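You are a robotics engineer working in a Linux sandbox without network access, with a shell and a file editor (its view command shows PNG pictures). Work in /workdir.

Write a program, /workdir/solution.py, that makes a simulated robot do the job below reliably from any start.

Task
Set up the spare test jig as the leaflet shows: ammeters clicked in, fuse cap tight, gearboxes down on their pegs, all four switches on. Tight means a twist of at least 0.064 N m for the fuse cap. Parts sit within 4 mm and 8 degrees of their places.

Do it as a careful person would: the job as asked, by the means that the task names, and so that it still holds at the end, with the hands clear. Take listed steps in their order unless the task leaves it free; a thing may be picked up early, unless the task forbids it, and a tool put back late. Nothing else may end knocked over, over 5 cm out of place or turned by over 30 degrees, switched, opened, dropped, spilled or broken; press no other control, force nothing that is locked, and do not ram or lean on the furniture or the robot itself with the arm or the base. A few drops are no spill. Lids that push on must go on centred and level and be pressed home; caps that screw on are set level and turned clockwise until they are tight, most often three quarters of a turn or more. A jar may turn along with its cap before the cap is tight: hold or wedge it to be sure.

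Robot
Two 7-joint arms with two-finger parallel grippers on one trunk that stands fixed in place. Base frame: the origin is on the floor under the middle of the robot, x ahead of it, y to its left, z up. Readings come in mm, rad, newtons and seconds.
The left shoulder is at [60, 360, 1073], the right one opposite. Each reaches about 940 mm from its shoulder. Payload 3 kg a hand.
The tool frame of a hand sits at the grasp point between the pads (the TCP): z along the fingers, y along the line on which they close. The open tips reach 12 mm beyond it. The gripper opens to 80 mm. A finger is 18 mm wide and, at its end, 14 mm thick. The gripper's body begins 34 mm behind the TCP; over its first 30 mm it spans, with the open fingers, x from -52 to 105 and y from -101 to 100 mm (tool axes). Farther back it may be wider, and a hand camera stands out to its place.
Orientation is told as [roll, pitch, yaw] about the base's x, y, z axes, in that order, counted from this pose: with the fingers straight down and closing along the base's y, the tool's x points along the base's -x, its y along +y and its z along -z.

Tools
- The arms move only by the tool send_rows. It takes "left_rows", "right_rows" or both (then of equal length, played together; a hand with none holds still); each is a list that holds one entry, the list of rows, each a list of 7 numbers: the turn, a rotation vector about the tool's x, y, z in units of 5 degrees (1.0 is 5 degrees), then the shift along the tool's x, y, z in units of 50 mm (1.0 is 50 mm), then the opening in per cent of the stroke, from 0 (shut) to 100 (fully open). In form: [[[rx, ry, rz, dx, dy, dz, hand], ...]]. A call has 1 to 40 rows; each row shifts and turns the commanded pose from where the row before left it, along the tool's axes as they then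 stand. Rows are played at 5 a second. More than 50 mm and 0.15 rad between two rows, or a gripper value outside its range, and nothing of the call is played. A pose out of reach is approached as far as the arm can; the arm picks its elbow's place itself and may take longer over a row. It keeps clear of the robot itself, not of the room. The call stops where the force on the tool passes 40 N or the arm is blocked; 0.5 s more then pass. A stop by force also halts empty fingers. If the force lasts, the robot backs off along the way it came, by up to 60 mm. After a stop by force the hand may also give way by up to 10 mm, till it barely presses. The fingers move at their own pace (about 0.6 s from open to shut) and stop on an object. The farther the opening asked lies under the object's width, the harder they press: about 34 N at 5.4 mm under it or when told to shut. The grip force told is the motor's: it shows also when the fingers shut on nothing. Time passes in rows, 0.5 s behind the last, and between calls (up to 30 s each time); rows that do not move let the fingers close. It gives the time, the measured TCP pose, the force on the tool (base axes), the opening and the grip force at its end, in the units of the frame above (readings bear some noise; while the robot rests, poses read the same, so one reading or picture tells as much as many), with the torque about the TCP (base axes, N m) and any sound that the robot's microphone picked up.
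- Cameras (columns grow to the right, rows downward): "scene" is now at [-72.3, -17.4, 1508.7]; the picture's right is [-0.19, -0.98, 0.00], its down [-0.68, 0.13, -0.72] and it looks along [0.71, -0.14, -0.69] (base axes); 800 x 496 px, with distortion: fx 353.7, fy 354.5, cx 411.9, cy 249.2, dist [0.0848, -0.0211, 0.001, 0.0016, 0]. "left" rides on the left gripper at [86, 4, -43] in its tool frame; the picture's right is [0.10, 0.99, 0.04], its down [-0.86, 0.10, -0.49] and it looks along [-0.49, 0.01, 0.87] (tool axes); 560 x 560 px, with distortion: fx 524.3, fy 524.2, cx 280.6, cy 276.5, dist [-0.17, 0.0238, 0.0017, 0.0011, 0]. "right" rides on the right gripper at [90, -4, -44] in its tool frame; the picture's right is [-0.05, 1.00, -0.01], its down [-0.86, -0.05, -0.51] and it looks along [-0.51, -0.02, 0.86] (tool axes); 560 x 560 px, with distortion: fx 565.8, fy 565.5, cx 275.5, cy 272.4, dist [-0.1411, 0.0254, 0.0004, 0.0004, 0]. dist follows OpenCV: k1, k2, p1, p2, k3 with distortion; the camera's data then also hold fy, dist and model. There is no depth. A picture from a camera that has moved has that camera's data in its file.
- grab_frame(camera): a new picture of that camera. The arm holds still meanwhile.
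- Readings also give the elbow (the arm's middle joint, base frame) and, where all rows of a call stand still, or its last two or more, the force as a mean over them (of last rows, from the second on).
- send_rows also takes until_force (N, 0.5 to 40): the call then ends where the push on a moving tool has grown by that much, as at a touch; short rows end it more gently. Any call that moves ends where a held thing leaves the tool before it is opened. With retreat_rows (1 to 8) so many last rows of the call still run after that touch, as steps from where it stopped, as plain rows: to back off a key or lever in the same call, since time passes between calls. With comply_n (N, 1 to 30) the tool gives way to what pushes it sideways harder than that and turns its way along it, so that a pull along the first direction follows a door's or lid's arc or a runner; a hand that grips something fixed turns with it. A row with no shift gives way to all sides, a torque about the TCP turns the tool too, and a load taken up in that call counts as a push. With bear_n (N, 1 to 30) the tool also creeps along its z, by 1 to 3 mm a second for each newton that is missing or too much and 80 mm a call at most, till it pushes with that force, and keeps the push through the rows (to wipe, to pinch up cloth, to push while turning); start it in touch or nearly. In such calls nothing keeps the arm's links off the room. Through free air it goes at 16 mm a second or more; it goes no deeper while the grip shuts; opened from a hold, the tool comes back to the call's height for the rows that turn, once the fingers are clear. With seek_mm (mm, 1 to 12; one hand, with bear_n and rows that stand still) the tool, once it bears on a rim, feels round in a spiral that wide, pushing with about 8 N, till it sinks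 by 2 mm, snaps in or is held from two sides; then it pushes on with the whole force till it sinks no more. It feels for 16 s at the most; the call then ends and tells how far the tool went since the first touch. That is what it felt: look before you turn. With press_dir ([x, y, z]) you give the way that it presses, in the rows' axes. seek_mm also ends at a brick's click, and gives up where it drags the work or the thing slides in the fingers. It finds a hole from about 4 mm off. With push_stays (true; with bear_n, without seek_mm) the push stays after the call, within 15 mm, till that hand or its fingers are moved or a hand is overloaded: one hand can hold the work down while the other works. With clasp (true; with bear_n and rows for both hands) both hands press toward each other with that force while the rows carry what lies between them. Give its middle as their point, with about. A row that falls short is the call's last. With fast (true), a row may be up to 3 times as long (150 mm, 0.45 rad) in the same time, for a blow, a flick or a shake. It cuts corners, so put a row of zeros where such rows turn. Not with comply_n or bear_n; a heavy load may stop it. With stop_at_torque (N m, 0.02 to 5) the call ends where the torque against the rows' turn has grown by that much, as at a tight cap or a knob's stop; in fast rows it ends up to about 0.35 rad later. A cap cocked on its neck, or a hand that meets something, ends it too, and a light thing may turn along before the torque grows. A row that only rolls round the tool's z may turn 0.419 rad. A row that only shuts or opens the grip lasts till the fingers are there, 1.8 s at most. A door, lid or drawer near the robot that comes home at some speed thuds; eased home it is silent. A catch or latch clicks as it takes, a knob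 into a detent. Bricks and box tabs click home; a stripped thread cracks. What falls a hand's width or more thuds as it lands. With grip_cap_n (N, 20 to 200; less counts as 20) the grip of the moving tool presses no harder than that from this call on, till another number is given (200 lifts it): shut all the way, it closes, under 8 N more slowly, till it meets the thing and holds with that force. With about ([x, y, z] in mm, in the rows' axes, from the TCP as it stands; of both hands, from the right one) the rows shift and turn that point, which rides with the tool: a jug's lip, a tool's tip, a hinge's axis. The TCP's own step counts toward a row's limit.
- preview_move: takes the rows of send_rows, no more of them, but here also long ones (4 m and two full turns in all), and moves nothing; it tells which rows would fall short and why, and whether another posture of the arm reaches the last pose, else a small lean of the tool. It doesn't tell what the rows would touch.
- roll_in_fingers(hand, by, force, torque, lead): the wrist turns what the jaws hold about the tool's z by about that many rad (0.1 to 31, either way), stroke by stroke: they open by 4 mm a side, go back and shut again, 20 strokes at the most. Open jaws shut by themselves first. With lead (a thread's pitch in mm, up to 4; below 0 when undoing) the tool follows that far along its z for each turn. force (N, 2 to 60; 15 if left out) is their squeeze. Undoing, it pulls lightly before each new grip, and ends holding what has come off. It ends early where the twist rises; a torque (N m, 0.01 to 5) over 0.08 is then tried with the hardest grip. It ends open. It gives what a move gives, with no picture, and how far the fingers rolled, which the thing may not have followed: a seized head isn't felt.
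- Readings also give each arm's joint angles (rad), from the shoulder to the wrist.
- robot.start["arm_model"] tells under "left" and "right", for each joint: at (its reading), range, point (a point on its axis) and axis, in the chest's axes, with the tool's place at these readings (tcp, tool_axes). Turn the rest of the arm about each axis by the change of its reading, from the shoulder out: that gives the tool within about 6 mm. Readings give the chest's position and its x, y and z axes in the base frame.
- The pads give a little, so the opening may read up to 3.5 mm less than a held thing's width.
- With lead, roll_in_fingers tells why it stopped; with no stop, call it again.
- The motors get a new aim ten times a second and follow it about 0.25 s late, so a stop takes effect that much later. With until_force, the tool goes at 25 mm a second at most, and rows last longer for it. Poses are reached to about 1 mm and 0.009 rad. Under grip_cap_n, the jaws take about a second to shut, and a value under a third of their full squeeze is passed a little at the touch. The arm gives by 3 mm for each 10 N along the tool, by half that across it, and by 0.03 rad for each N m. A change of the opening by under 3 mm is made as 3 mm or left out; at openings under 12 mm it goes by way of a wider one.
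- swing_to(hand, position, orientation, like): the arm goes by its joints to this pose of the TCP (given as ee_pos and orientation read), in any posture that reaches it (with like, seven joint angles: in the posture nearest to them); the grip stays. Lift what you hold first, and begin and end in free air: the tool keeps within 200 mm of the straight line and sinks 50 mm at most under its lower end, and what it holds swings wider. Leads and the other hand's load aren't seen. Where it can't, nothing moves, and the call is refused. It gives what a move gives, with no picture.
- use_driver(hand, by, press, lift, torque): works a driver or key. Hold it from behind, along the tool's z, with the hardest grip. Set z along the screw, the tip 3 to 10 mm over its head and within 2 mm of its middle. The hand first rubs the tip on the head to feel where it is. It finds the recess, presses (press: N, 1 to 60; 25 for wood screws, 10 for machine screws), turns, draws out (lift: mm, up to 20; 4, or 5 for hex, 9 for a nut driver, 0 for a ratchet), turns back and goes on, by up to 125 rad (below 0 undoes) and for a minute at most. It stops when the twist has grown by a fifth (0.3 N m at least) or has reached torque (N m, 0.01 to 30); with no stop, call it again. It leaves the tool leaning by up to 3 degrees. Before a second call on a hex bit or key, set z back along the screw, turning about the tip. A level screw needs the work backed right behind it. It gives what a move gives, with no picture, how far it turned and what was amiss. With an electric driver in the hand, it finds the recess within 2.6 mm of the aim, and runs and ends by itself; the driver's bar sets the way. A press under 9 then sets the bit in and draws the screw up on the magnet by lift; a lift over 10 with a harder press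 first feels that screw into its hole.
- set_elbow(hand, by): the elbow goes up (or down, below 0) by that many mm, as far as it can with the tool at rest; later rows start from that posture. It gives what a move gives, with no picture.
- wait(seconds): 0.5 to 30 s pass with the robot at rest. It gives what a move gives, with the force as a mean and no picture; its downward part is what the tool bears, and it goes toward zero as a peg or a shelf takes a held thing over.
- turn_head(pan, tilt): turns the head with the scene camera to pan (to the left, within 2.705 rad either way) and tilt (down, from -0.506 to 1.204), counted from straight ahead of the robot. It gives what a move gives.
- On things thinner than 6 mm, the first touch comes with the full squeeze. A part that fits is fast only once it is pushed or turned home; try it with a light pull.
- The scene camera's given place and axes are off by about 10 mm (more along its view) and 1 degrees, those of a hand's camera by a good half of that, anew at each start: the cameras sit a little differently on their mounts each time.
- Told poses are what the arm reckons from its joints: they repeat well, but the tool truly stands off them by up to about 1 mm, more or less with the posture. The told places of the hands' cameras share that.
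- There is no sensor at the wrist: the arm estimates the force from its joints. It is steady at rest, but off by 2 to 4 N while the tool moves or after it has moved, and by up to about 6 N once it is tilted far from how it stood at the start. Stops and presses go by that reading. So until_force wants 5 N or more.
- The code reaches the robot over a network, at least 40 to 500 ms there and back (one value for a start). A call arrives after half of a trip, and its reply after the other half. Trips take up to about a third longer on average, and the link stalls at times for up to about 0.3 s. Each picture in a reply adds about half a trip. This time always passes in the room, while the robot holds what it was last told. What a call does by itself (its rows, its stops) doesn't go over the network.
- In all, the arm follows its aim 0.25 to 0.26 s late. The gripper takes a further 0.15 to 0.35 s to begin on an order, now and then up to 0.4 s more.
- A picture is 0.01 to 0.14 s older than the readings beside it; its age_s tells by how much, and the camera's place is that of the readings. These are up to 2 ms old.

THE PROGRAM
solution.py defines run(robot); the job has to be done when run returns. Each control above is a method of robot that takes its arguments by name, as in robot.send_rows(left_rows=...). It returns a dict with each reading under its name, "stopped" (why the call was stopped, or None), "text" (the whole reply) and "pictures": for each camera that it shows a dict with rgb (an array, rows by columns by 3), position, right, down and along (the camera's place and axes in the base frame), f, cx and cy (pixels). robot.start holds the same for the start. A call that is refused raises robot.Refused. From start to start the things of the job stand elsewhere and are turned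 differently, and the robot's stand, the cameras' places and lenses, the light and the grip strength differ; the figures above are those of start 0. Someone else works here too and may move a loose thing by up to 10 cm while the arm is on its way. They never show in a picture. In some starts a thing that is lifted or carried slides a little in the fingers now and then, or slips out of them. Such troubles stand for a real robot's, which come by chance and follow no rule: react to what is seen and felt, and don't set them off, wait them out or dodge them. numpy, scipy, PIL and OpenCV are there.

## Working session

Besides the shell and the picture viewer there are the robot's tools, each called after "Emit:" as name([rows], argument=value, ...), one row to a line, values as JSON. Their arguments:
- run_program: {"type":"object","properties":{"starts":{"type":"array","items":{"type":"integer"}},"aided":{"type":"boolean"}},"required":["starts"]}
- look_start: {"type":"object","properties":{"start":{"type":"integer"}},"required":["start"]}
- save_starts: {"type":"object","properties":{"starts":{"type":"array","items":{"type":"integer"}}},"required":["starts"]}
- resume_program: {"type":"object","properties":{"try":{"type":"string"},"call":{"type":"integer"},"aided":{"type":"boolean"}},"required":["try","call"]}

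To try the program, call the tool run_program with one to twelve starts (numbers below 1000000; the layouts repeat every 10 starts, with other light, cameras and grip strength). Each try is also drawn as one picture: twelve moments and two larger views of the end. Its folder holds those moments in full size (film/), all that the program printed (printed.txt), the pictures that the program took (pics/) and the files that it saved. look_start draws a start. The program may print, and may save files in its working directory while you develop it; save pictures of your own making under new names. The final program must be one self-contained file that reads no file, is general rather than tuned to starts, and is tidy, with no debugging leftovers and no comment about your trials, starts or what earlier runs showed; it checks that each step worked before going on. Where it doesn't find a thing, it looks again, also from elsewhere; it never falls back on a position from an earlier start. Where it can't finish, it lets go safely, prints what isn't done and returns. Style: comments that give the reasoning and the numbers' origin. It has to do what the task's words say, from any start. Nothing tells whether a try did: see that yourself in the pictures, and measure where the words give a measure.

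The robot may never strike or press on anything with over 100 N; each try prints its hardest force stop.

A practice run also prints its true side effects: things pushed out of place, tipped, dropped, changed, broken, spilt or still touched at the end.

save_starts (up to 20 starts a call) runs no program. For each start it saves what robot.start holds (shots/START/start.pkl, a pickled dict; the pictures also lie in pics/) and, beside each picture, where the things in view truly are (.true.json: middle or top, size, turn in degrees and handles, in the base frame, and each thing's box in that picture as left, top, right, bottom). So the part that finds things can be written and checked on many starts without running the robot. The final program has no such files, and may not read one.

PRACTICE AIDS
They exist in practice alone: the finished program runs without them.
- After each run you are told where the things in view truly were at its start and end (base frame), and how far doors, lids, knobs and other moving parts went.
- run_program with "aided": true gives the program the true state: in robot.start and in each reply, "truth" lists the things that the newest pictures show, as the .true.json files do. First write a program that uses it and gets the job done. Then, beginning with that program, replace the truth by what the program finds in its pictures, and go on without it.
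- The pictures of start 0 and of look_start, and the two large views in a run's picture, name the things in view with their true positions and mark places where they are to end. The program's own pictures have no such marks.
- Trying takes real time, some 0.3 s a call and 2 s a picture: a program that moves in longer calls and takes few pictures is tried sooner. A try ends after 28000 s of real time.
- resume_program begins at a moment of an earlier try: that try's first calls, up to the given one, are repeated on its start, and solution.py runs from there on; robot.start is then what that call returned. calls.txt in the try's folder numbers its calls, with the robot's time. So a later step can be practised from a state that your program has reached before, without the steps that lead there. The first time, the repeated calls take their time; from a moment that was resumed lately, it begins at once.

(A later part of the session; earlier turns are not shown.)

```bash
cd /workdir; ls; wc -l src/*.py dev/*.py; cat build.sh
```

```text
build.sh
dev
pics
runs
shots
solution.py
src
start0
summ.py
    11 src/00_head.py
   154 src/10_geometry.py
   120 src/20_arm.py
   257 src/30_vision.py
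    80 src/40_models.py
   120 src/45_jig.py
   221 src/46_finding.py
   206 src/47_kinds.py
   339 src/50_hand.py
   186 src/60_cell.py
   330 src/70_moving.py
   104 src/80_seating.py
    79 dev/ba.py
    46 dev/base0.py
    40 dev/collect1.py
    10 dev/collect2.py
    26 dev/data.py
    57 dev/devlib.py
    13 dev/e1.py
    37 dev/e2.py
    17 dev/e3.py
    19 dev/e4.py
    20 dev/e5.py
    23 dev/e6.py
    22 dev/e7.py
     3 dev/e8.py
    18 dev/fitjig.py
    45 dev/fitp.py
    34 dev/fitparts.py
     9 dev/gallery.py
    10 dev/gallery2.py
     7 dev/j8.py
    12 dev/kin0.py
    14 dev/mont.py
  2185 dev/sol.py
    15 dev/t1.py
    16 dev/t_cal.py
    13 dev/t_flat.py
    21 dev/t_parts.py
    22 dev/t_plan.py
    21 dev/t_plan2.py
    37 dev/tools.py
    14 dev/truth.py
     8 dev/vm.py
  5041 total
#!/bin/bash
# ./build.sh [extra.py]: dev build.  ./build.sh final: strips the #DEV lines.
cd /workdir
cat src/[0-9]*.py dev/devlib.py > dev/sol.py
if [ "$1" = final ]; then cat src/[0-9]*.py | grep -v '#DEV$' | sed -e :a -e '/^\n*$/{$d;N;ba' -e '}' > solution.py; else cat dev/sol.py "$@" > solution.py; fi
python -m py_compile solution.py; rm -rf __pycache__
```

```bash
cd /workdir; cat src/00_head.py src/10_geometry.py src/20_arm.py
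```

```text
"""Set up the run-in jig: ammeters, fuse cap, gearboxes, switches, in the leaflet's order."""

import cv2
import numpy as np
from numpy.linalg import norm
from scipy.optimize import least_squares
from scipy.sparse.csgraph import dijkstra
from scipy.spatial import ConvexHull
from scipy.spatial.transform import Rotation


# ---------------------------------------------------------------------------
# Geometry. A pose is a 4 x 4 matrix in mm; most helpers also take stacks.
# ---------------------------------------------------------------------------

EX, EY, EZ = np.eye(3)


def unit(v):
    v = np.asarray(v, float)
    return v / np.maximum(norm(v, axis=-1, keepdims=True), 1e-9)


def angle_between(a, b):
    return np.degrees(np.arccos(np.clip((unit(a) * unit(b)).sum(-1), -1, 1)))


def pose(R=np.eye(3), p=(0, 0, 0)):
    R, p = np.asarray(R, float), np.asarray(p, float)
    T = np.zeros(np.broadcast_shapes(R.shape[:-2], p.shape[:-1]) + (4, 4))
    T[..., :3, :3], T[..., :3, 3], T[..., 3, 3] = R, p, 1
    return T


def shift(p):
    return pose(p=p)


def rotation(vector):
    vector = np.array(vector, float)
    return Rotation.from_rotvec(vector.reshape(-1, 3)).as_matrix().reshape(vector.shape + (3,))


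def rotation_vector(R):
    return Rotation.from_matrix(R[..., :3, :3]).as_rotvec()


def turn(axis, degrees, about=(0, 0, 0)):
    R = rotation(np.radians(degrees)[..., None] * unit(axis))
    about = np.asarray(about, float)
    return pose(R, about - (R @ about[..., None])[..., 0])


def frame(z, x, p=(0, 0, 0)):
    """The pose with this z axis and with its x axis as near to x as can be."""
    z = unit(z)
    y = unit(np.cross(z, x))
    return pose(np.stack(np.broadcast_arrays(np.cross(y, z), y, z), -1), p)


def inverse(T):
    Rt = np.swapaxes(T[..., :3, :3], -1, -2)
    return pose(Rt, -(Rt @ T[..., :3, 3:])[..., 0])


def apply(T, points):
    """Points (3 or n x 3) carried by one pose or by a stack of poses."""
    points = np.asarray(points, float)
    if points.ndim == 1:
        return T[..., :3, :3] @ points + T[..., :3, 3]
    return points @ np.swapaxes(T[..., :3, :3], -1, -2) + T[..., None, :3, 3]


def nudged(T, step):
    """T shifted by step[:3] (mm) and turned by step[3:] (rad) in its own axes."""
    return T @ pose(rotation(step[..., 3:6]), step[..., :3])


def apart(A, B):
    """Distance (mm) and angle (degrees) between poses."""
    cosine = ((A[..., :3, :3] * B[..., :3, :3]).sum((-1, -2)) - 1) / 2
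    return norm(A[..., :3, 3] - B[..., :3, 3], axis=-1), np.degrees(np.arccos(np.clip(cosine, -1, 1)))


def grid(*axes):
    """All combinations of the given values, as one flat array per axis."""
    return [a.ravel() for a in np.meshgrid(*[np.asarray(a, float) for a in axes], indexing="ij")]


class Boxes:
    """Oriented boxes: poses (... x n x 4 x 4) and half sizes (n x 3)."""

    def __init__(self, poses=np.zeros((0, 4, 4)), halves=np.zeros((0, 3))):
        self.poses, self.halves = poses, halves

    @staticmethod
    def spanning(spans, scale=1.0):
        """Boxes from rows of (x0, x1, y0, y1, z0, z1)."""
        spans = np.array(spans, float).reshape(-1, 3, 2) * scale
        return Boxes(shift(spans.mean(2)), np.ptp(spans, axis=2) / 2)

    def at(self, T):
        return Boxes(T[..., None, :, :] @ self.poses, self.halves)

    def grown(self, margin):
        return Boxes(self.poses, self.halves + margin)

    def near(self, point, distance):
        keep = norm(np.maximum(abs(apply(inverse(self.poses), point)) - self.halves, 0), axis=1) < distance
        return Boxes(self.poses[keep], self.halves[keep])

    def __add__(self, other):
        lead = np.broadcast_shapes(self.poses.shape[:-3], other.poses.shape[:-3])
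        both = [np.broadcast_to(b.poses, lead + b.poses.shape[-3:]) for b in (self, other)]
        return Boxes(np.concatenate(both, -3), np.concatenate([self.halves, other.halves]))

    def screen(self, eye, points):
        """Which points lie in or behind a box, seen from the eye."""
        hidden = np.zeros(len(points), bool)
        if not len(points):
            return hidden
        rays, to_boxes = points - eye, self.poses[:, :3, 3] - eye
        middle, distances, radii = unit(rays.mean(0)), norm(to_boxes, axis=1), norm(self.halves, axis=1)
        cone = angle_between(rays, middle).max() + np.degrees(np.arcsin(np.minimum(radii / distances, 1)))
        near = (distances < radii) | (angle_between(to_boxes, middle) < cone)
        for T, half in zip(self.poses[near], self.halves[near, :, None]):
            origin, steps = ((eye - T[:3, 3]) @ T[:3, :3])[:, None], T[:3, :3].T @ rays.T + 1e-9
            a, b = (-half - origin) / steps, (half - origin) / steps
            enter, leave = np.minimum(a, b).max(0), np.maximum(a, b).min(0)
            hidden |= (enter < leave) & (enter < 1) & (enter > 0)
        return hidden

    def gap(self, other, enough=40.0):
        """Least gap to the other boxes by separating axes (below 0: overlap), capped at `enough`."""
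        lead = np.broadcast_shapes(self.poses.shape[:-3], other.poses.shape[:-3])
        count = int(np.prod(lead))
        out = np.full(count, float(enough))
        if count and len(self.halves) and len(other.halves):
            A, B = (np.broadcast_to(b.poses, lead + b.poses.shape[-3:]).reshape(count, -1, 4, 4)
                    for b in (self, other))
            radii = norm(self.halves, axis=1)
            for j, b in enumerate(other.halves):
                centres = (A[:, :, :3, 3] - B[:, j, None, :3, 3]) @ B[:, j, :3, :3]
                outside = norm(np.maximum(abs(centres) - b, 0), axis=-1)
                k, i = np.nonzero(outside - radii < np.maximum(out, 0)[:, None])
                if len(k):
                    R = np.swapaxes(B[k, j, :3, :3], 1, 2) @ A[k, i, :3, :3]
                    np.minimum.at(out, k, self._separation(R, centres[k, i], self.halves[i], b))
        return out.reshape(lead)

    @staticmethod
    def _separation(R, t, a, b):
        """Boxes of half sizes a at (R, t) against the box b at the origin."""
        size = abs(R)
        best = np.maximum((abs(t) - b - (size * a[:, None]).sum(2)).max(1),
                          (abs((t[:, :, None] * R).sum(1)) - a - b @ size).max(1))
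        m, n = [1, 2, 0], [2, 0, 1]
        for i, (j, k) in enumerate(zip(m, n)):
            room = (abs(t[:, k, None] * R[:, j] - t[:, j, None] * R[:, k]) - b[j] * size[:, k] - b[k] * size[:, j]
                    - a[:, m] * size[:, i][:, n] - a[:, n] * size[:, i][:, m])
            length = np.hypot(R[:, j], R[:, k])
            best = np.maximum(best, np.where(length > 0.05, room / np.maximum(length, 0.05), -np.inf).max(1))
        return best


# ---------------------------------------------------------------------------
# Arms: kinematics and shape.
# ---------------------------------------------------------------------------

# Links with all joints at zero, from robot.start["arm_model"].
UPPER_ARM = np.array([82.5, 0, 316])
FOREARM = np.array([-82.5, 0, 384])
WRIST_TO_TCP = np.array([-88.0, 0, 207])
STRETCH = norm(UPPER_ARM) + norm(FOREARM)
TOOL_DOWN = np.diag([-1.0, 1, -1])  # the tool's axes at roll = pitch = yaw = 0
STROKE = 80.0

# The hand in tool axes, from the task's figures and from pictures of one hand taken by the other:
# palm (front and rear half), the box on its back, the camera's stalk, and the flange.
HAND_BODY = Boxes.spanning([(-20, 20, -101, 101, -64, -34), (-27, 27, -104, 104, -120, -64),
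                            (-52, -18, -17, 17, -84, -39), (20, 90, -9, 9, -102, -64),
                            (-45, 52, -88, 88, -145, -105)])
CAMERA_CASE = Boxes.spanning([(-15, 15, -15, 15, -33, 0)])  # in the camera's own axes
USUAL_MOUNT = frame([-0.5, 0, 0.87], EY, [88, 0, -44])  # for planning; each start's own is read from its pictures
# Each finger, when shut: a tip 14 mm thick, and a shank that steps out to 26 mm.
FINGER = Boxes.spanning([(-9, 9, 0, 14, -8, 11.5), (-10, 10, 2, 20, -15, -8), (-11, 11, 6, 26, -36, -15)])


def finger_boxes(opening):
    aside = shift(np.multiply.outer(opening, EY / 2))
    return FINGER.at(aside) + FINGER.at(turn(EZ, 180) @ aside)


def axis_rotation(axis, angle):
    R = np.zeros(np.shape(angle) + (3, 3))
    i, j = (axis + 1) % 3, (axis + 2) % 3
    R[..., axis, axis] = 1
    R[..., i, i] = R[..., j, j] = np.cos(angle)
    R[..., j, i] = np.sin(angle)
    R[..., i, j] = -R[..., j, i]
    return R


class Kinematics:
    """Joints turn about z, y, z, y, z, y, z in turn; the left arm's z joints count the other way."""

    def __init__(self, model, chest):
        self.shoulder = np.add(model["point"][0], chest)
        self.side = np.sign(self.shoulder[1])
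        self.signs = np.where(np.arange(7) % 2, 1, model["axis"][0][2]).round()
        self.low, self.high = np.array(model["range"]).T

    def forward(self, q):
        """Tool pose, elbow and wrist point for joint angles (... x 7)."""
        a = np.moveaxis(np.asarray(q) * self.signs, -1, 0)
        R = axis_rotation(2, a[0]) @ axis_rotation(1, a[1]) @ axis_rotation(2, a[2])
        elbow = self.shoulder + R @ UPPER_ARM
        R = R @ axis_rotation(1, a[3])
        wrist = elbow + R @ FOREARM
        R = R @ axis_rotation(2, a[4]) @ axis_rotation(1, a[5])
        return pose(R @ axis_rotation(2, a[6]), wrist + R @ WRIST_TO_TCP), elbow, wrist

    def link_boxes(self, q):
        """The last wrist link, the wrist joint and the forearm."""
        T, elbow, wrist = self.forward(q)
        wrist_frame = frame(T[..., :3, 2], wrist - T[..., :3, 3], T[..., :3, 3])
        forearm_frame = frame(elbow - wrist, wrist_frame[..., :3, 1], wrist)
        return (Boxes.spanning([(-44, 44, -44, 44, -290, -140), (40, 140, -55, 55, -260, -155)]).at(wrist_frame)
                + Boxes.spanning([(-95, 95, -50, 50, -40, 400)]).at(forearm_frame))

    def slack(self, T):
        """How far (mm) the arm stays from its full stretch at these poses, at best."""
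        x, y, z = np.moveaxis(apply(inverse(T), self.shoulder), -1, 0)
        return STRETCH - np.hypot(np.hypot(x, y) + WRIST_TO_TCP[0], z + WRIST_TO_TCP[2])

    def solve(self, T, near=None, pull=0.15):
        """The easiest posture for each pose (n x 4 x 4) and its strain; inf where there is none.

        The last joint is sampled, and the other six follow in closed form. Strain grows near the
        joint limits, near full stretch and with a low or inward elbow; about 3 is comfortable.
        """
        T = np.asarray(T).reshape(-1, 4, 4)
        best, strain = np.zeros((len(T), 7)), np.full(len(T), np.inf)
        last = np.linspace(self.low[6] + 0.06, self.high[6] - 0.06, 64) * self.signs[6]
        to_shoulder = ((self.shoulder - T[:, :3, 3])[:, None] @ T[:, :3, :3])[:, 0]
        u = np.einsum("kij,nj->nki", axis_rotation(2, last), to_shoulder) + WRIST_TO_TCP
        span = norm(u, axis=-1)
        a, b = norm(UPPER_ARM), norm(FOREARM)
        straight = np.arctan2(UPPER_ARM[0], UPPER_ARM[2]) - np.arctan2(FOREARM[0], FOREARM[2])
        q4 = straight + np.arccos(np.clip((span ** 2 - a * a - b * b) / (2 * a * b), -1, 1))
        vx = -(UPPER_ARM[0] * np.cos(q4) - UPPER_ARM[2] * np.sin(q4) + FOREARM[0])
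        vz = -(UPPER_ARM[0] * np.sin(q4) + UPPER_ARM[2] * np.cos(q4) + FOREARM[2])
        ratio = vz / np.hypot(u[..., 0], u[..., 2])
        n, k = (np.tile(i, 2) for i in np.nonzero((span < STRETCH - 2) & (abs(ratio) < 1)))
        if not len(n):
            return best, strain
        u, q4, span, q7 = u[n, k], q4[n, k], span[n, k], last[k]
        branch = np.repeat([1, -1], len(n) // 2)
        q6 = np.arctan2(-u[:, 0], u[:, 2]) + branch * np.arccos(ratio[n, k])
        q5 = np.arctan2(0, vx[n, k]) - np.arctan2(u[:, 1], u[:, 0] * np.cos(q6) + u[:, 2] * np.sin(q6))
        R = (T[n, :3, :3] @ axis_rotation(2, -q7) @ axis_rotation(1, -q6) @ axis_rotation(2, -q5)
             @ axis_rotation(1, -q4))
        elbow = R @ UPPER_ARM
        base = ((np.maximum(260 - elbow[:, 2], 0) / 150) ** 2 + 40 / (STRETCH - span + 2)
                + (np.maximum(-self.side * elbow[:, 1] - 0.6 * np.maximum(elbow[:, 0], 0) - 60, 0) / 50) ** 2)
        base[elbow[:, 2] < -110] = np.inf
        for flip in (1, -1):
            q = np.stack([np.arctan2(flip * R[:, 1, 2], flip * R[:, 0, 2]),
                          flip * np.arccos(np.clip(R[:, 2, 2], -1, 1)),
                          np.arctan2(flip * R[:, 2, 1], -flip * R[:, 2, 0]), q4, q5, q6, q7], 1) * self.signs
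            q[:, :6] = (q[:, :6] + np.pi) % (2 * np.pi) - np.pi
            margin = np.minimum(q - self.low, self.high - q)
            cost = base + (0.25 / np.maximum(margin, 0.01)).sum(1) + q ** 2 @ [0.15, 0, 0.15, 0, 0.4, 0, 0]
            if near is not None:
                cost += pull * ((q - np.broadcast_to(near, best.shape)[n]) ** 2).sum(1)
            cost[margin.min(1) < 0.05] = np.inf
            np.minimum.at(strain, n, cost)
            won = np.isfinite(cost) & (cost == strain[n])
            best[n[won]] = q[won]
        return best, strain

    def strain(self, T):
        return self.solve(T)[1].reshape(np.shape(T)[:-2])
```

```bash
cd /workdir; cat src/50_hand.py
```

```text
# ---------------------------------------------------------------------------
# Moving: one hand with its arm and camera.
# ---------------------------------------------------------------------------

STAND_OFF = 50.0  # a hand comes and goes straight along its fingers over this length


class Setback(Exception):
    """A step didn't work; the caller looks again and tries anew."""


class Hand:
    def __init__(self, cell, name):
        self.cell, self.name = cell, name
        start = cell.robot.start
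        self.arm = Kinematics(start["arm_model"][name], start["chest position"])
        self.camera = Camera()
        self.told_mounts = [inverse(self.tool) @ told_pose(start["pictures"][name])]
        self.opening = min(self.width, STROKE)
        self.load = None  # the part in the fingers
        self.load_pose = None  # its pose in tool axes
        self.load_cost = 0.0  # and how poor the hold on it is
        # Beside the head camera's view of the bench and out of the other arm's way.
        self.rest = pose(TOOL_DOWN, self.arm.shoulder + [320, self.arm.side * 200, 50])

    @property
    def other(self):
        return next(hand for hand in self.cell.hands if hand is not self)

    def reading(self, what):
        return np.array(self.cell.readings[f"{self.name}_{what}"], float)

    @property
    def tool(self):
        return pose(Rotation.from_euler("xyz", self.reading("orientation")).as_matrix() @ TOOL_DOWN,
                    self.reading("ee_pos"))

    @property
    def joints(self):
        return self.reading("joint angles")

    @property
    def width(self):
        return float(self.reading("gripper_width"))

    @property
    def force(self):
        return self.reading("contact_force")

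    @property
    def downward(self):
        return (-self.tool[2, :3]).tolist()

    @property
    def grasp(self):
        return Grasps(inverse(self.load_pose)[None], np.array([self.width]), np.array([self.load_cost]))

    @property
    def told_mount(self):
        mean = np.mean(self.told_mounts, 0)
        return frame(mean[:3, 2], mean[:3, 0], mean[:3, 3])

    @property
    def mount(self):
        """The camera's pose in tool axes."""
        return self.told_mount @ self.camera.correction

    @property
    def body(self):
        """The hand without its fingers, in tool axes."""
        return HAND_BODY + CAMERA_CASE.at(self.mount)

    def boxes(self):
        """The hand as it is now, with its load, in tool axes."""
        boxes = finger_boxes(self.width) + self.body
        return boxes + self.load.kind.boxes.at(self.load_pose) if self.load else boxes

    def room_taken(self):
        return self.boxes().at(self.tool) + self.arm.link_boxes(self.joints)

    def effort(self, paths, openings, obstacles):
        """How awkward it is to work along short paths (n x steps x 4 x 4); inf where it can't be done.

        It adds up the arm's strain and the lack of room, and also gives the posture at the first step.
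        """
        cost, postures = np.zeros(len(paths)), np.zeros((len(paths), 7))
        openings, places = np.broadcast_to(openings, cost.shape), paths[..., :3, 3].reshape(-1, 3)
        cost[(self.arm.slack(paths) < 2).any(1)] = np.inf
        if not np.isfinite(cost).any():
            return cost, postures
        middle, extent = places.mean(0), norm(np.ptp(places, axis=0))

        def charge(gap, least, easy):
            return np.where(gap < least, np.inf, 3 * (np.maximum(easy - gap, 0) / (easy - least)) ** 2)

        for step in range(paths.shape[1]):
            weight = 0.1 if step else 1
            ok = np.isfinite(cost)
            cost[ok] += weight * charge(finger_boxes(openings[ok]).at(paths[ok, step]).gap(
                obstacles.near(middle, extent + 90), 5), 1, 5)
            ok = np.isfinite(cost)
            cost[ok] += weight * charge(self.body.at(paths[ok, step]).gap(obstacles.near(middle, extent + 200), 15), 3, 15)
            ok = np.isfinite(cost)
            q, strain = self.arm.solve(paths[ok, step], postures[ok] if step else None, 20)
            cost[ok] += weight * (strain + charge(self.arm.link_boxes(q).gap(obstacles), 10, 40))
            if not step:
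                postures[ok] = q
        return cost, postures

    # -- rows ---------------------------------------------------------------

    def play(self, rows, **options):
        return self.cell.call("send_rows", **{self.name + "_rows": [rows]}, **options)

    def rows_along(self, path, step=40.0, step_angle=0.12):
        """Rows from the measured pose through the poses of the path."""
        rows, T = [], self.tool
        for goal in path:
            spin, way = rotation_vector(inverse(T) @ goal), goal[:3, 3] - T[:3, 3]
            count = int(max(norm(way) / step, norm(spin) / step_angle)) + 1
            for k in range(count):
                R = T[:3, :3] @ rotation(spin * k / count)
                rows.append(np.r_[np.degrees(spin) / count / 5, way @ R / count / 50,
                                  100 * self.opening / STROKE].tolist())
            T = goal
        return rows

    def glide(self, *path, step=40.0, step_angle=0.12, **options):
        """Move in straight lines through the poses. Gives why it stopped, or None."""
        rows = self.rows_along(path, step, step_angle)
        for first in range(0, len(rows), 40):
            stopped = self.play(rows[first:first + 40], **options)["stopped"]
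            if stopped:
                return stopped
        return None

    def hold_still(self, rows=1, **options):
        return self.play([[0, 0, 0, 0, 0, 0, 100 * self.opening / STROKE]] * rows, **options)

    def grip(self, opening, **options):
        self.opening = float(np.clip(opening, 0, STROKE))
        self.hold_still(**options)

    def settle_at(self, T, tolerance=0.35):
        """Friction leaves the arm up to 1 mm short of its aim; small further steps take that out."""
        for _ in range(3):
            distance, angle = apart(self.tool, T)
            if max(distance, angle) < tolerance:
                break
            self.glide(T, step=10, step_angle=0.06)

    # -- taking and letting go ----------------------------------------------

    def reach_in(self, T):
        """Bring the fingers to a pose along their length; if they run into something they come out again."""
        entry = self.tool
        stopped = (self.glide(T @ shift(-STAND_OFF * EZ), step=15, step_angle=0.06)
                   or self.glide(T, step=5, until_force=9))
        note("  reach", stopped, (inverse(T) @ self.tool)[:3, 3], apart(T, self.tool)[1], self.force)  #DEV
        if apart(self.tool, T)[0] > 4:
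            self.glide(entry, step=10)
            raise Setback("the fingers met something on the way in")
        if not stopped:
            self.settle_at(T, 0.6)

    def take(self, part, grasp, tolerance=9.0):
        """Shut the fingers; they have the part if they stop at about its width."""
        self.grip(0)
        note("  shut", self.width, grasp.widths, self.reading("gripper_force"), self.force)  #DEV
        if abs(self.width - grasp.widths) > tolerance:
            self.grip(grasp.openings)
            self.glide(self.tool @ shift(-STAND_OFF * EZ), step=12)
            raise Setback(f"the fingers didn't get the {part.kind.name} properly")
        self.load, self.load_cost = part, grasp.costs
        self.load_pose = inverse(self.tool) @ part.T @ grasp.entries @ inverse(grasp.poses)

    def check_load(self):
        if self.load and self.width < 3:
            part, self.load = self.load, None
            self.cell.parts.remove(part)
            raise Setback(f"the {part.kind.name} slipped out of the fingers")

    def lift_clear(self):
        """Rise by the straight way that leaves the most room, drawing in where the arm is stretched."""
        T, obstacles = self.tool, self.cell.obstacles()
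        inward = unit((self.arm.shoulder - T[:3, 3]) * [1, 1, 0])
        ways = 65 * unit([EZ, EZ - T[:3, 2], -T[:3, 2], EZ + 0.3 * inward, *(EZ + 0.4 * np.r_[T[:3, :2].T, -T[:3, :2].T])])
        paths = shift(ways[:, None] * np.linspace(0.1, 1, 7)[:, None]) @ T
        merit = self.boxes().at(paths).gap(obstacles, 10).sum(1) + np.minimum(self.arm.slack(paths), 20).sum(1) / 4
        if self.glide(*paths[merit.argmax(), [0, 1, -1]], step=10):
            self.check_load()
            raise Setback("something held the hand down")

    def let_go(self):
        self.grip(self.width + 10)
        self.load = None
        self.glide(self.tool @ shift(-STAND_OFF * EZ), step=10)

    # -- free air -----------------------------------------------------------

    def room_at(self, q, obstacles):
        """Least gap between the obstacles and this arm with hand and load, for postures q."""
        return (self.boxes().at(self.arm.forward(q)[0]) + self.arm.link_boxes(q)).gap(obstacles)

    def load_depth(self, q):
        """How far behind the row of switches the load would be."""
        if not self.load:
            return np.full(len(q), np.inf)
        return apply(inverse(self.cell.jig.T) @ self.arm.forward(q)[0] @ self.load_pose, self.load.kind.centre)[:, 1]

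    def route(self, start, goal, obstacles):
        """Postures that lead clear from start to goal by straight swings of the joints, or None.

        The stations are both ends raised or drawn back and some high places; legs are checked lazily.
        """
        ends = self.arm.forward(np.array([start, goal]))[0]
        nodes = [start, goal]
        for T, q in zip(ends, (start, goal)):
            inward = unit((self.arm.shoulder - T[:3, 3]) * [1, 1, 0])
            moves = [-60 * T[:3, 2], -140 * T[:3, 2], 70 * EZ, 120 * EZ + 60 * inward, 200 * EZ + 150 * inward,
                     100 * EZ + 150 * self.arm.side * EY]
            found, strain = self.arm.solve(shift(moves) @ T, q)
            nodes += list(found[np.isfinite(strain)])
        rest = self.arm.solve(self.rest)[0][0]
        nodes = np.array(nodes + [rest, (2 * rest + start + goal) / 4])
        lengths = abs(nodes[:, None] - nodes).max(2) + 0.6
        # 25 mm all along, except that near an end the gap may shrink to what it is there.
        needs = np.r_[np.minimum(self.room_at(nodes[:2], obstacles) - 2, 25), np.full(len(nodes) - 2, 25.0)]
        # A load stays over the bench, so that nothing can fall to the floor.
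        least_depth = min(20, *(self.load_depth(nodes[:2]) - 15))
        checked = set()
        while True:
            total, before = dijkstra(lengths, indices=0, return_predecessors=True)
            if not np.isfinite(total[1]):
                return None
            order = [1]
            while order[0]:
                order.insert(0, before[order[0]])
            for a, b in zip(order, order[1:]):
                if (a, b) in checked:
                    continue
                q = np.linspace(nodes[a], nodes[b], int(lengths[a, b] * 20))
                need = np.minimum(needs[a] + 80 * abs(q - q[0]).max(1), needs[b] + 80 * abs(q - q[-1]).max(1))
                if (self.room_at(q, obstacles) < np.minimum(need, 25)).any():
                    lengths[a, b] = lengths[b, a] = np.inf
                lengths[a, b] += max(least_depth - self.load_depth(q).min(), 0) / 10
                checked.add((a, b))
                break
            else:
                return nodes[order]

    def swing(self, q):
        T = self.arm.forward(q)[0]
        orientation = Rotation.from_matrix(T[:3, :3] @ TOOL_DOWN).as_euler("xyz")
        try:
            return self.cell.call("swing_to", hand=self.name, position=T[:3, 3].tolist(),
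                                  orientation=orientation.tolist(), like=q.tolist())["stopped"]
        except self.cell.robot.Refused:
            count = int(abs(q - self.joints).max() * 10) + 2
            return self.glide(*self.arm.forward(np.linspace(self.joints, q, count)[1:])[0])

    def travel(self, T, near=None):
        """Go through free air to the pose T, in a posture like `near`."""
        goal, strain = self.arm.solve(T, self.joints if near is None else near, 0.15 if near is None else 3.0)
        if not np.isfinite(strain[0]):
            raise Setback("a pose is out of reach")
        stations = self.route(self.joints, goal[0], self.cell.obstacles() + self.other.room_taken())
        if stations is None and not self.other.load and not self.other.resting and T is not self.rest:
            self.other.park()
            stations = self.route(self.joints, goal[0], self.cell.obstacles() + self.other.room_taken())
        if stations is None:
            raise Setback("no clear way to a pose")
        for q in stations[1:]:
            stopped = self.swing(q)
            self.check_load()
            if stopped:
                raise Setback(f"stopped on the way: {stopped}")
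        distance, angle = apart(self.tool, T)
        if distance > 6 or angle > 3:
            raise Setback("the arm fell short of a pose")

    @property
    def resting(self):
        return apart(self.tool, self.rest)[0] < 20

    def park(self):
        if not self.resting:
            self.travel(self.rest)

    # -- pictures -----------------------------------------------------------

    def snap(self):
        picture = self.cell.robot.grab_frame(camera=self.name)["pictures"][self.name]
        self.told_mounts.append(inverse(self.tool) @ told_pose(picture))
        fingers = [finger_boxes(hand.width).grown(2).at(hand.tool) for hand in self.cell.hands]
        other = self.other
        return View(picture, self.camera,
                    fingers[0] + fingers[1] + other.body.grown(3).at(other.tool) + other.arm.link_boxes(other.joints))

    def look_at(self, target, distance, bearing, dip, unlike=(), part=None):
        """A picture of the target from as near the wished side as the arm gets with a free sight.

        bearing is the direction of view about z and dip its slope, in degrees. It keeps away from
        the directions of the views in `unlike` and from those in which `part` is partly hidden.
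        Gives None if there is no such place.
        """
        bearings, dips, distances, rolls = grid(bearing + np.arange(-75, 76, 15), np.arange(10, 86, 7.5),
                                                distance * np.array([0.85, 1, 1.25, 1.6]), (-40, 0, 40))
        sights = turn(EZ, bearings) @ turn(EY, dips)
        along = sights[:, :3, 0]
        cameras = frame(along, sights[:, :3, 1], target - along * distances[:, None]) @ turn(EZ, rolls)
        wished = (turn(EZ, bearing) @ turn(EY, dip))[:3, 0]
        cost = (12 * np.arccos(np.clip(along @ wished, -1, 1)) + 10 * abs(np.log(distances / distance))
                + abs(rolls) / 20 + abs(bearings - bearing) / 60)
        for view in unlike:
            cost += 30 * np.maximum(0.6 - np.arccos(np.clip(along @ unit(target - view.eye), -1, 1)), 0)
        tools = cameras @ inverse(self.mount)
        obstacles = self.cell.obstacles() + self.other.room_taken().grown(30 if self.other.load else 0)
        hiders = self.cell.fixtures() + self.other.body.at(self.other.tool) + self.other.arm.link_boxes(self.other.joints)
        for length in np.unique(distances):
            beam = Boxes.spanning([(-8, 8, -8, 8, 0, length - 45)]).at(cameras[distances == length])
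            cost[distances == length] += 15 * (beam.gap(hiders, 1) < 0)
        if part:
            hiders += self.cell.things(part) + finger_boxes(self.other.width + 2).at(self.other.tool)
            spots = apply(part.T, (part.kind.skin[0][::12] * 4 + part.kind.centre) / 5)
            sights, which = np.unique(along.round(6), axis=0, return_inverse=True)
            cost += 20 * np.array([hiders.screen(target - distance * sight, spots).mean() for sight in sights])[which.ravel()]
        q, strain = self.arm.solve(tools, self.joints)
        best = np.argsort(cost + strain)[:200]
        best = best[np.isfinite(strain[best])]
        for k in best[self.room_at(q[best], obstacles) > 30][:3]:
            try:
                self.travel(tools[k], q[k])
                return self.snap()
            except Setback:
                continue
        return None
```

```bash
cd /workdir; cat src/60_cell.py src/80_seating.py
```

```text
# ---------------------------------------------------------------------------
# The robot at the bench, and what it knows of the things there.
# ---------------------------------------------------------------------------

# The trunk with the head, and the pillars that carry the shoulders, in the base frame.
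TRUNK = Boxes.spanning([(-300, 60, -200, 200, 0, 1650), (-100, 170, -480, 480, 0, 1000)])


class Cell:
    def __init__(self, robot):
        self.robot, self.readings = robot, robot.start
        self.hands = [Hand(self, "left"), Hand(self, "right")]
        self.head = Camera()
        self.jig = None
        self.leaflet = None
        self.holder = self.tray = Boxes()
        self.kinds = self.ammeter = self.cap = self.gearbox = None
        self.parts = []
        self.surveys = 0
        self.heard = ""  # every sound so far

    def call(self, control, **arguments):
        self.readings = getattr(self.robot, control)(**arguments)
        self.heard += str(self.readings.get("heard", ""))
        return self.readings

    @property
    def carrier(self):
        return next((hand for hand in self.hands if hand.load), None)

    def fixtures(self):
        """Boxes round what stays where it is: bench, jig and leaflet."""
        if not self.jig:
            return Boxes.spanning([(350, 1500, -1500, 1500, 0, USUAL_BENCH_HEIGHT + 150)])
        # The bench begins at most 100 mm before the switches; the next bench has tall things on it.
        boxes = Boxes.spanning([(-1500, 1500, -100, 900, -60, 0), (740, 1500, -100, 900, 0, 140),
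                                (700, 1500, 230, 900, 0, 330)]).at(self.jig.T) + self.jig.boxes
        return boxes + (self.leaflet or Boxes.spanning([(-330, 380, 290, 600, 0, 310)]).at(self.jig.T))

    def things(self, without=None):
        """Boxes round the holder and the parts that no hand holds."""
        held = [hand.load for hand in self.hands]
        return sum((part.kind.boxes.at(part.T) for part in self.parts if part not in held + [without]), self.holder)

    def hiders(self, without=None):
        """What may stand between a camera and a part."""
        return self.jig.boxes + (self.leaflet or Boxes()) + self.things(without)

    def obstacles(self, without=None):
        boxes = self.fixtures() + TRUNK + self.tray + self.things(without)
        if self.jig and not self.surveys:
            boxes += Boxes.spanning([(-650, 650, -100, 450, 0, 100)]).at(self.jig.T)
        return boxes

    def loose(self, kind):
        return [part for part in self.parts if part.kind is kind and part.seat is None]

    def open_seats(self, kind):
        taken = [part.seat for part in self.parts if part.kind is kind]
        return [seat for seat in range(len(kind.seats(self.jig))) if seat not in taken]

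    def seat_boxes(self, kind):
        """Boxes round the parts of this kind as they will sit."""
        return sum((kind.boxes.at(seat) for seat in kind.seats(self.jig)), Boxes())

    def nearer_hand(self, place):
        return min(self.hands, key=lambda hand: norm(hand.arm.shoulder - place))

    # -- the first look -----------------------------------------------------

    def head_view(self):
        return View(self.robot.grab_frame(camera="scene")["pictures"]["scene"], self.head,
                    self.hands[0].room_taken() + self.hands[1].room_taken())

    def find_jig(self):
        for hand in self.hands:
            hand.park()
        pan, tilt = self.readings["head pan, tilt"]
        for other_pan in (pan + 0.5, pan - 0.5, pan):
            self.jig = spot_jig(self.head_view())
            if self.jig:
                return
            self.call("turn_head", pan=other_pan, tilt=tilt)
        raise Setback("the jig isn't to be seen")

    def tour(self, hand, swerve=0):
        """Pictures of a hand's half of the bench, so that every spot is seen from two sides or more."""
        # Target (x, y), distance, bearing and dip for the right hand; the left mirrors them.
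        stops = [(400, 40, 480, -30, 62), (400, 290, 480, -25, 62), (120, 130, 300, -50, 55), (60, 200, 460, 0, 70),
                 (130, 90, 280, 5, 78), (110, 170, 280, 35, 48), (150, 270, 380, 70, 62), (400, 290, 460, 35, 62),
                 (400, 40, 460, 45, 62), (260, 40, 440, 0, 78)]
        mirror = -hand.arm.side
        views = [hand.look_at(self.jig.point(mirror * x, y, 50), distance, self.jig.bearing + mirror * bearing + swerve, dip)
                 for x, y, distance, bearing, dip in stops]
        return [view for view in views if view]

    def survey(self):
        self.find_jig()
        views = []
        for hand in self.hands:
            own = self.tour(hand)
            hand.park()
            hand.camera.bench_rgb = bench_colour(self.jig, own)
            for view in own:
                view.balance(hand.camera.bench_rgb)
            views += own
        deck = apply(self.jig.T, self.jig.scale * np.stack(grid(range(-180, 181, 40), range(0, 221, 40), [DECK]), 1))
        of_jig = [view for hand in self.hands for view in sorted(
            (view for view in views if view.camera is hand.camera),
            key=lambda view: -view.sees(deck).mean() / norm(view.eye - deck.mean(0)) ** 2)[:4]]
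        self.jig, shares = calibrate(self.jig, of_jig, rough=True)
        note("jig", self.jig.T[:3, 3], self.jig.scale, np.array(shares), [views.index(v) for v in of_jig])  #DEV
        if np.median(shares) < 0.6:
            raise Setback("the jig's edges don't fit the pictures")
        self.kinds = self.gearbox, self.ammeter, self.cap = [kind(self.jig.scale) for kind in (Gearbox, Ammeter, Cap)]
        self.take_stock(views)

    # -- keeping track ------------------------------------------------------

    def take_stock(self, views):
        plan = Plan(self.jig, views, 4, self.jig.boxes)
        self.leaflet = find_leaflet(plan, self.jig.boxes + self.things()) or self.leaflet
        self.holder, self.tray = find_holder(plan, self.jig.boxes), find_tray(plan)
        self.review(views)
        self.find_missing(views, self.kinds)
        self.surveys += 1

    def search(self):
        """Look over the whole bench anew, from other sides than the last time."""
        note("SEARCH")  #DEV
        views = []
        for hand in self.hands:
            hand.other.park()
            views += self.tour(hand, (0, 20, -20, 10, -10)[self.surveys % 5])
        self.take_stock(views)

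    def missing(self, kind):
        return len(self.open_seats(kind)) - len(self.loose(kind))

    def find_missing(self, views, kinds):
        for kind in kinds:
            for floor in (0, DECK * self.jig.scale):  # on the bench, or fallen onto the jig
                if self.missing(kind):
                    lookalike = self.holder if kind is self.gearbox else self.tray
                    self.parts += [Part(kind, T) for T in find_parts(kind, self.missing(kind), self.jig, views,
                                                                     self.hiders(), lookalike, floor)]

    def look_round(self, hand, part, distance, sides, dip):
        """Pictures of a part's place from several sides."""
        away = part.middle - hand.arm.shoulder
        views = []
        for side in sides:
            view = hand.look_at(part.middle, distance, np.degrees(np.arctan2(away[1], away[0])) + side, dip, views, part)
            views += [view] if view else []
        return views

    def review(self, views):
        """Refit the loose parts that these views show; those that are gone are struck off and returned."""
        gone = []
        for part in [part for kind in self.kinds for part in self.loose(kind)]:
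            kind, hiders = part.kind, self.hiders(part)
            showing = [view for view in views if view.sees(apply(part.T, kind.hull), hiders).mean() > 0.6]
            if len(showing) > 1:
                chosen = best_views(showing, part.middle, 0.7 * kind.size, hiders) if len(showing) > 4 else showing
                T, sure = settle(kind, part.T, chosen, hiders)
                sure += 0.1 * (kind.difference(T, part.T) < 3)  # two looks that agree back each other
                note("  review", kind.name, jig_xy(self, part), sure, kind.difference(T, part.T))  #DEV
                if sure < kind.sure_enough + 0.15 or kind.difference(T, part.T) > 3:
                    T, sure = max((T, sure), search_pose(kind, part.middle, chosen, self.jig.floor_under(part.middle), hiders),
                                  key=lambda fit: fit[1])
                    note("    searched", sure, kind.difference(T, part.T))  #DEV
                if sure > kind.sure_enough - 0.03:
                    part.T = T
                else:
                    self.parts.remove(part)
                    gone.append(part)
        show("review", views, [(p.kind.shape, p.T) for p in self.parts])  #DEV
        return gone

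    def inspect(self, part):
        """Look closely at a part and its neighbours; look more widely for any that has been moved."""
        hand = self.nearer_hand(part.middle)
        hand.other.park()
        for gone in self.review(self.look_round(hand, part, 200 + 1.8 * part.kind.size, (-35, 35), 55)):
            if self.missing(gone.kind):
                self.find_missing(self.look_round(hand, gone, 400, (40, 0, -40), 62), [gone.kind])

# ---------------------------------------------------------------------------
# Seating the parts.
# ---------------------------------------------------------------------------

def lower_into(hand, seat):
    """Line the load up over its seat by both hands' cameras, and lower it till it rests there."""
    part, kind, obstacles = hand.load, hand.load.kind, hand.cell.obstacles()
    hover = kind.hover * kind.scale

    def over(height):
        return shift(height * EZ) @ seat @ inverse(hand.load_pose)

    def posture():
        cost, postures = hand.effort(come_and_go(over(0))[None], hand.width + 10, obstacles)
        if not np.isfinite(cost[0]):
            raise Setback(f"the {kind.name} has slid too far in the fingers")
        return postures[0]

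    hand.travel(over(hover + 25), posture())
    part.T = hand.tool @ hand.load_pose
    views = side_view(hand.other, part)
    if not (see_load(hand, [hand.snap()] + views) or see_load(hand, views + side_view(hand.other, part, views))):
        raise Setback(f"it isn't clear how the {kind.name} sits in the fingers")
    posture()
    if not hand.glide(over(hover + 15), over(hover), step=5, step_angle=0.05, until_force=8):
        see_load(hand, [hand.snap(), hand.other.snap()])
        hand.settle_at(over(hover))
        for _ in range(3):
            hand.glide(shift(-(hand.tool - over(-6))[2, 3] * EZ) @ hand.tool, step=3, until_force=7)
            note("  lowered", (inverse(seat) @ hand.tool @ hand.load_pose)[:3, 3], hand.force)  #DEV
            if (hand.tool - over(0))[2, 3] < 3 or apart(hand.tool, over(0))[0] > hover:
                break
            hand.hold_still(2, bear_n=8, seek_mm=3, press_dir=hand.downward)
        # The tool's own depth would also be right if the part had slid up between the fingers.
        seen = see_load(hand, [hand.snap(), hand.other.snap()])
        note("  in", (inverse(seat) @ part.T)[:3, 3], kind.difference(part.T, seat))  #DEV
        if kind.difference(part.T, seat) < 3.5:
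            return
    hand.glide(shift((over(hover + 25) - hand.tool)[2, 3] * EZ) @ hand.tool, step=6)
    raise Setback(f"the {kind.name} didn't go into its seat")


def click_in(hand):
    """Press the ammeter home, harder each time, till it is heard to snap. Push fits take up to about 25 N."""
    for force in (18, 26, 32):
        if hand.cell.heard.count("snap") > len(BAYS) - len(hand.cell.open_seats(hand.load.kind)) + hand.cell.heard.count("pop"):
            return
        hand.glide(shift(-25 * EZ) @ hand.tool, step=1.5, until_force=force)
        note("  pressed", force, hand.tool[2, 3], hand.force)  #DEV


def seat_load(hand, number, spin):
    part, kind = hand.load, hand.load.kind
    seat = kind.seats(hand.cell.jig)[number] @ kind.spins[spin]
    note("SEAT", kind.name, number, hand.name, (seat @ inverse(hand.load_pose))[:3, 2])  #DEV
    lower_into(hand, seat)
    if kind is hand.cell.ammeter:
        click_in(hand)
    hand.let_go()
    T, sure = settle(kind, seat, [hand.snap(), hand.other.snap()], hand.cell.hiders(part))
    note("  SEATED", sure, (inverse(seat) @ T)[:3, 3], kind.difference(T, seat))  #DEV
    part.T, part.seat = seat, number


def advance(hand, prospects):
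    """Take the load one step on: into a seat, to the other hand, or down on the bench for a new grip."""
    part = hand.load
    part.handlings += 1
    seating = prospects.seating(hand, hand.grasp)[..., 0] + hand.load_cost
    passing = prospects.passing(hand, hand.grasp)[0]
    note("options", seating.min(1), passing.min())  #DEV
    if part.handlings <= 7:
        for k in np.argsort(passing + part.kind.rng.uniform(0, 0.5, len(passing)))[:8]:
            take = prospects.takes[hand.other][k]
            meeting = passing[k] < min(seating.min(), PUT_DOWN_COST) and meeting_pose(hand, take)
            if meeting:
                return hand_over(hand, take, meeting)
        if seating.min() < PUT_DOWN_COST + 3 * part.tries:
            hand.load_cost += 4  # a hold that fails here is soon given up
            seat, spin = np.unravel_index(seating.argmin(), seating.shape)
            return seat_load(hand, hand.cell.open_seats(part.kind)[seat], spin)
    return put_down(hand, prospects)


def install(cell, kind):
    """Seat all parts of one kind. Each round does one step and starts from what is seen and held then."""
    setbacks = 0
    for _ in range(20 + 15 * len(cell.open_seats(kind))):
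        if not cell.open_seats(kind):
            return
        checkpoint(cell)  #DEV
        try:
            if cell.carrier:
                advance(cell.carrier, Prospects(cell, kind))
            elif cell.loose(kind) and setbacks < 3:
                fetch(cell, cell.loose(kind), Prospects(cell, kind))
            else:
                cell.search()
            setbacks = 0
        except Setback as setback:
            note("SETBACK", setback)  #DEV
            setbacks += 1
    raise Setback(f"no way was found to seat every {kind.name}")
```

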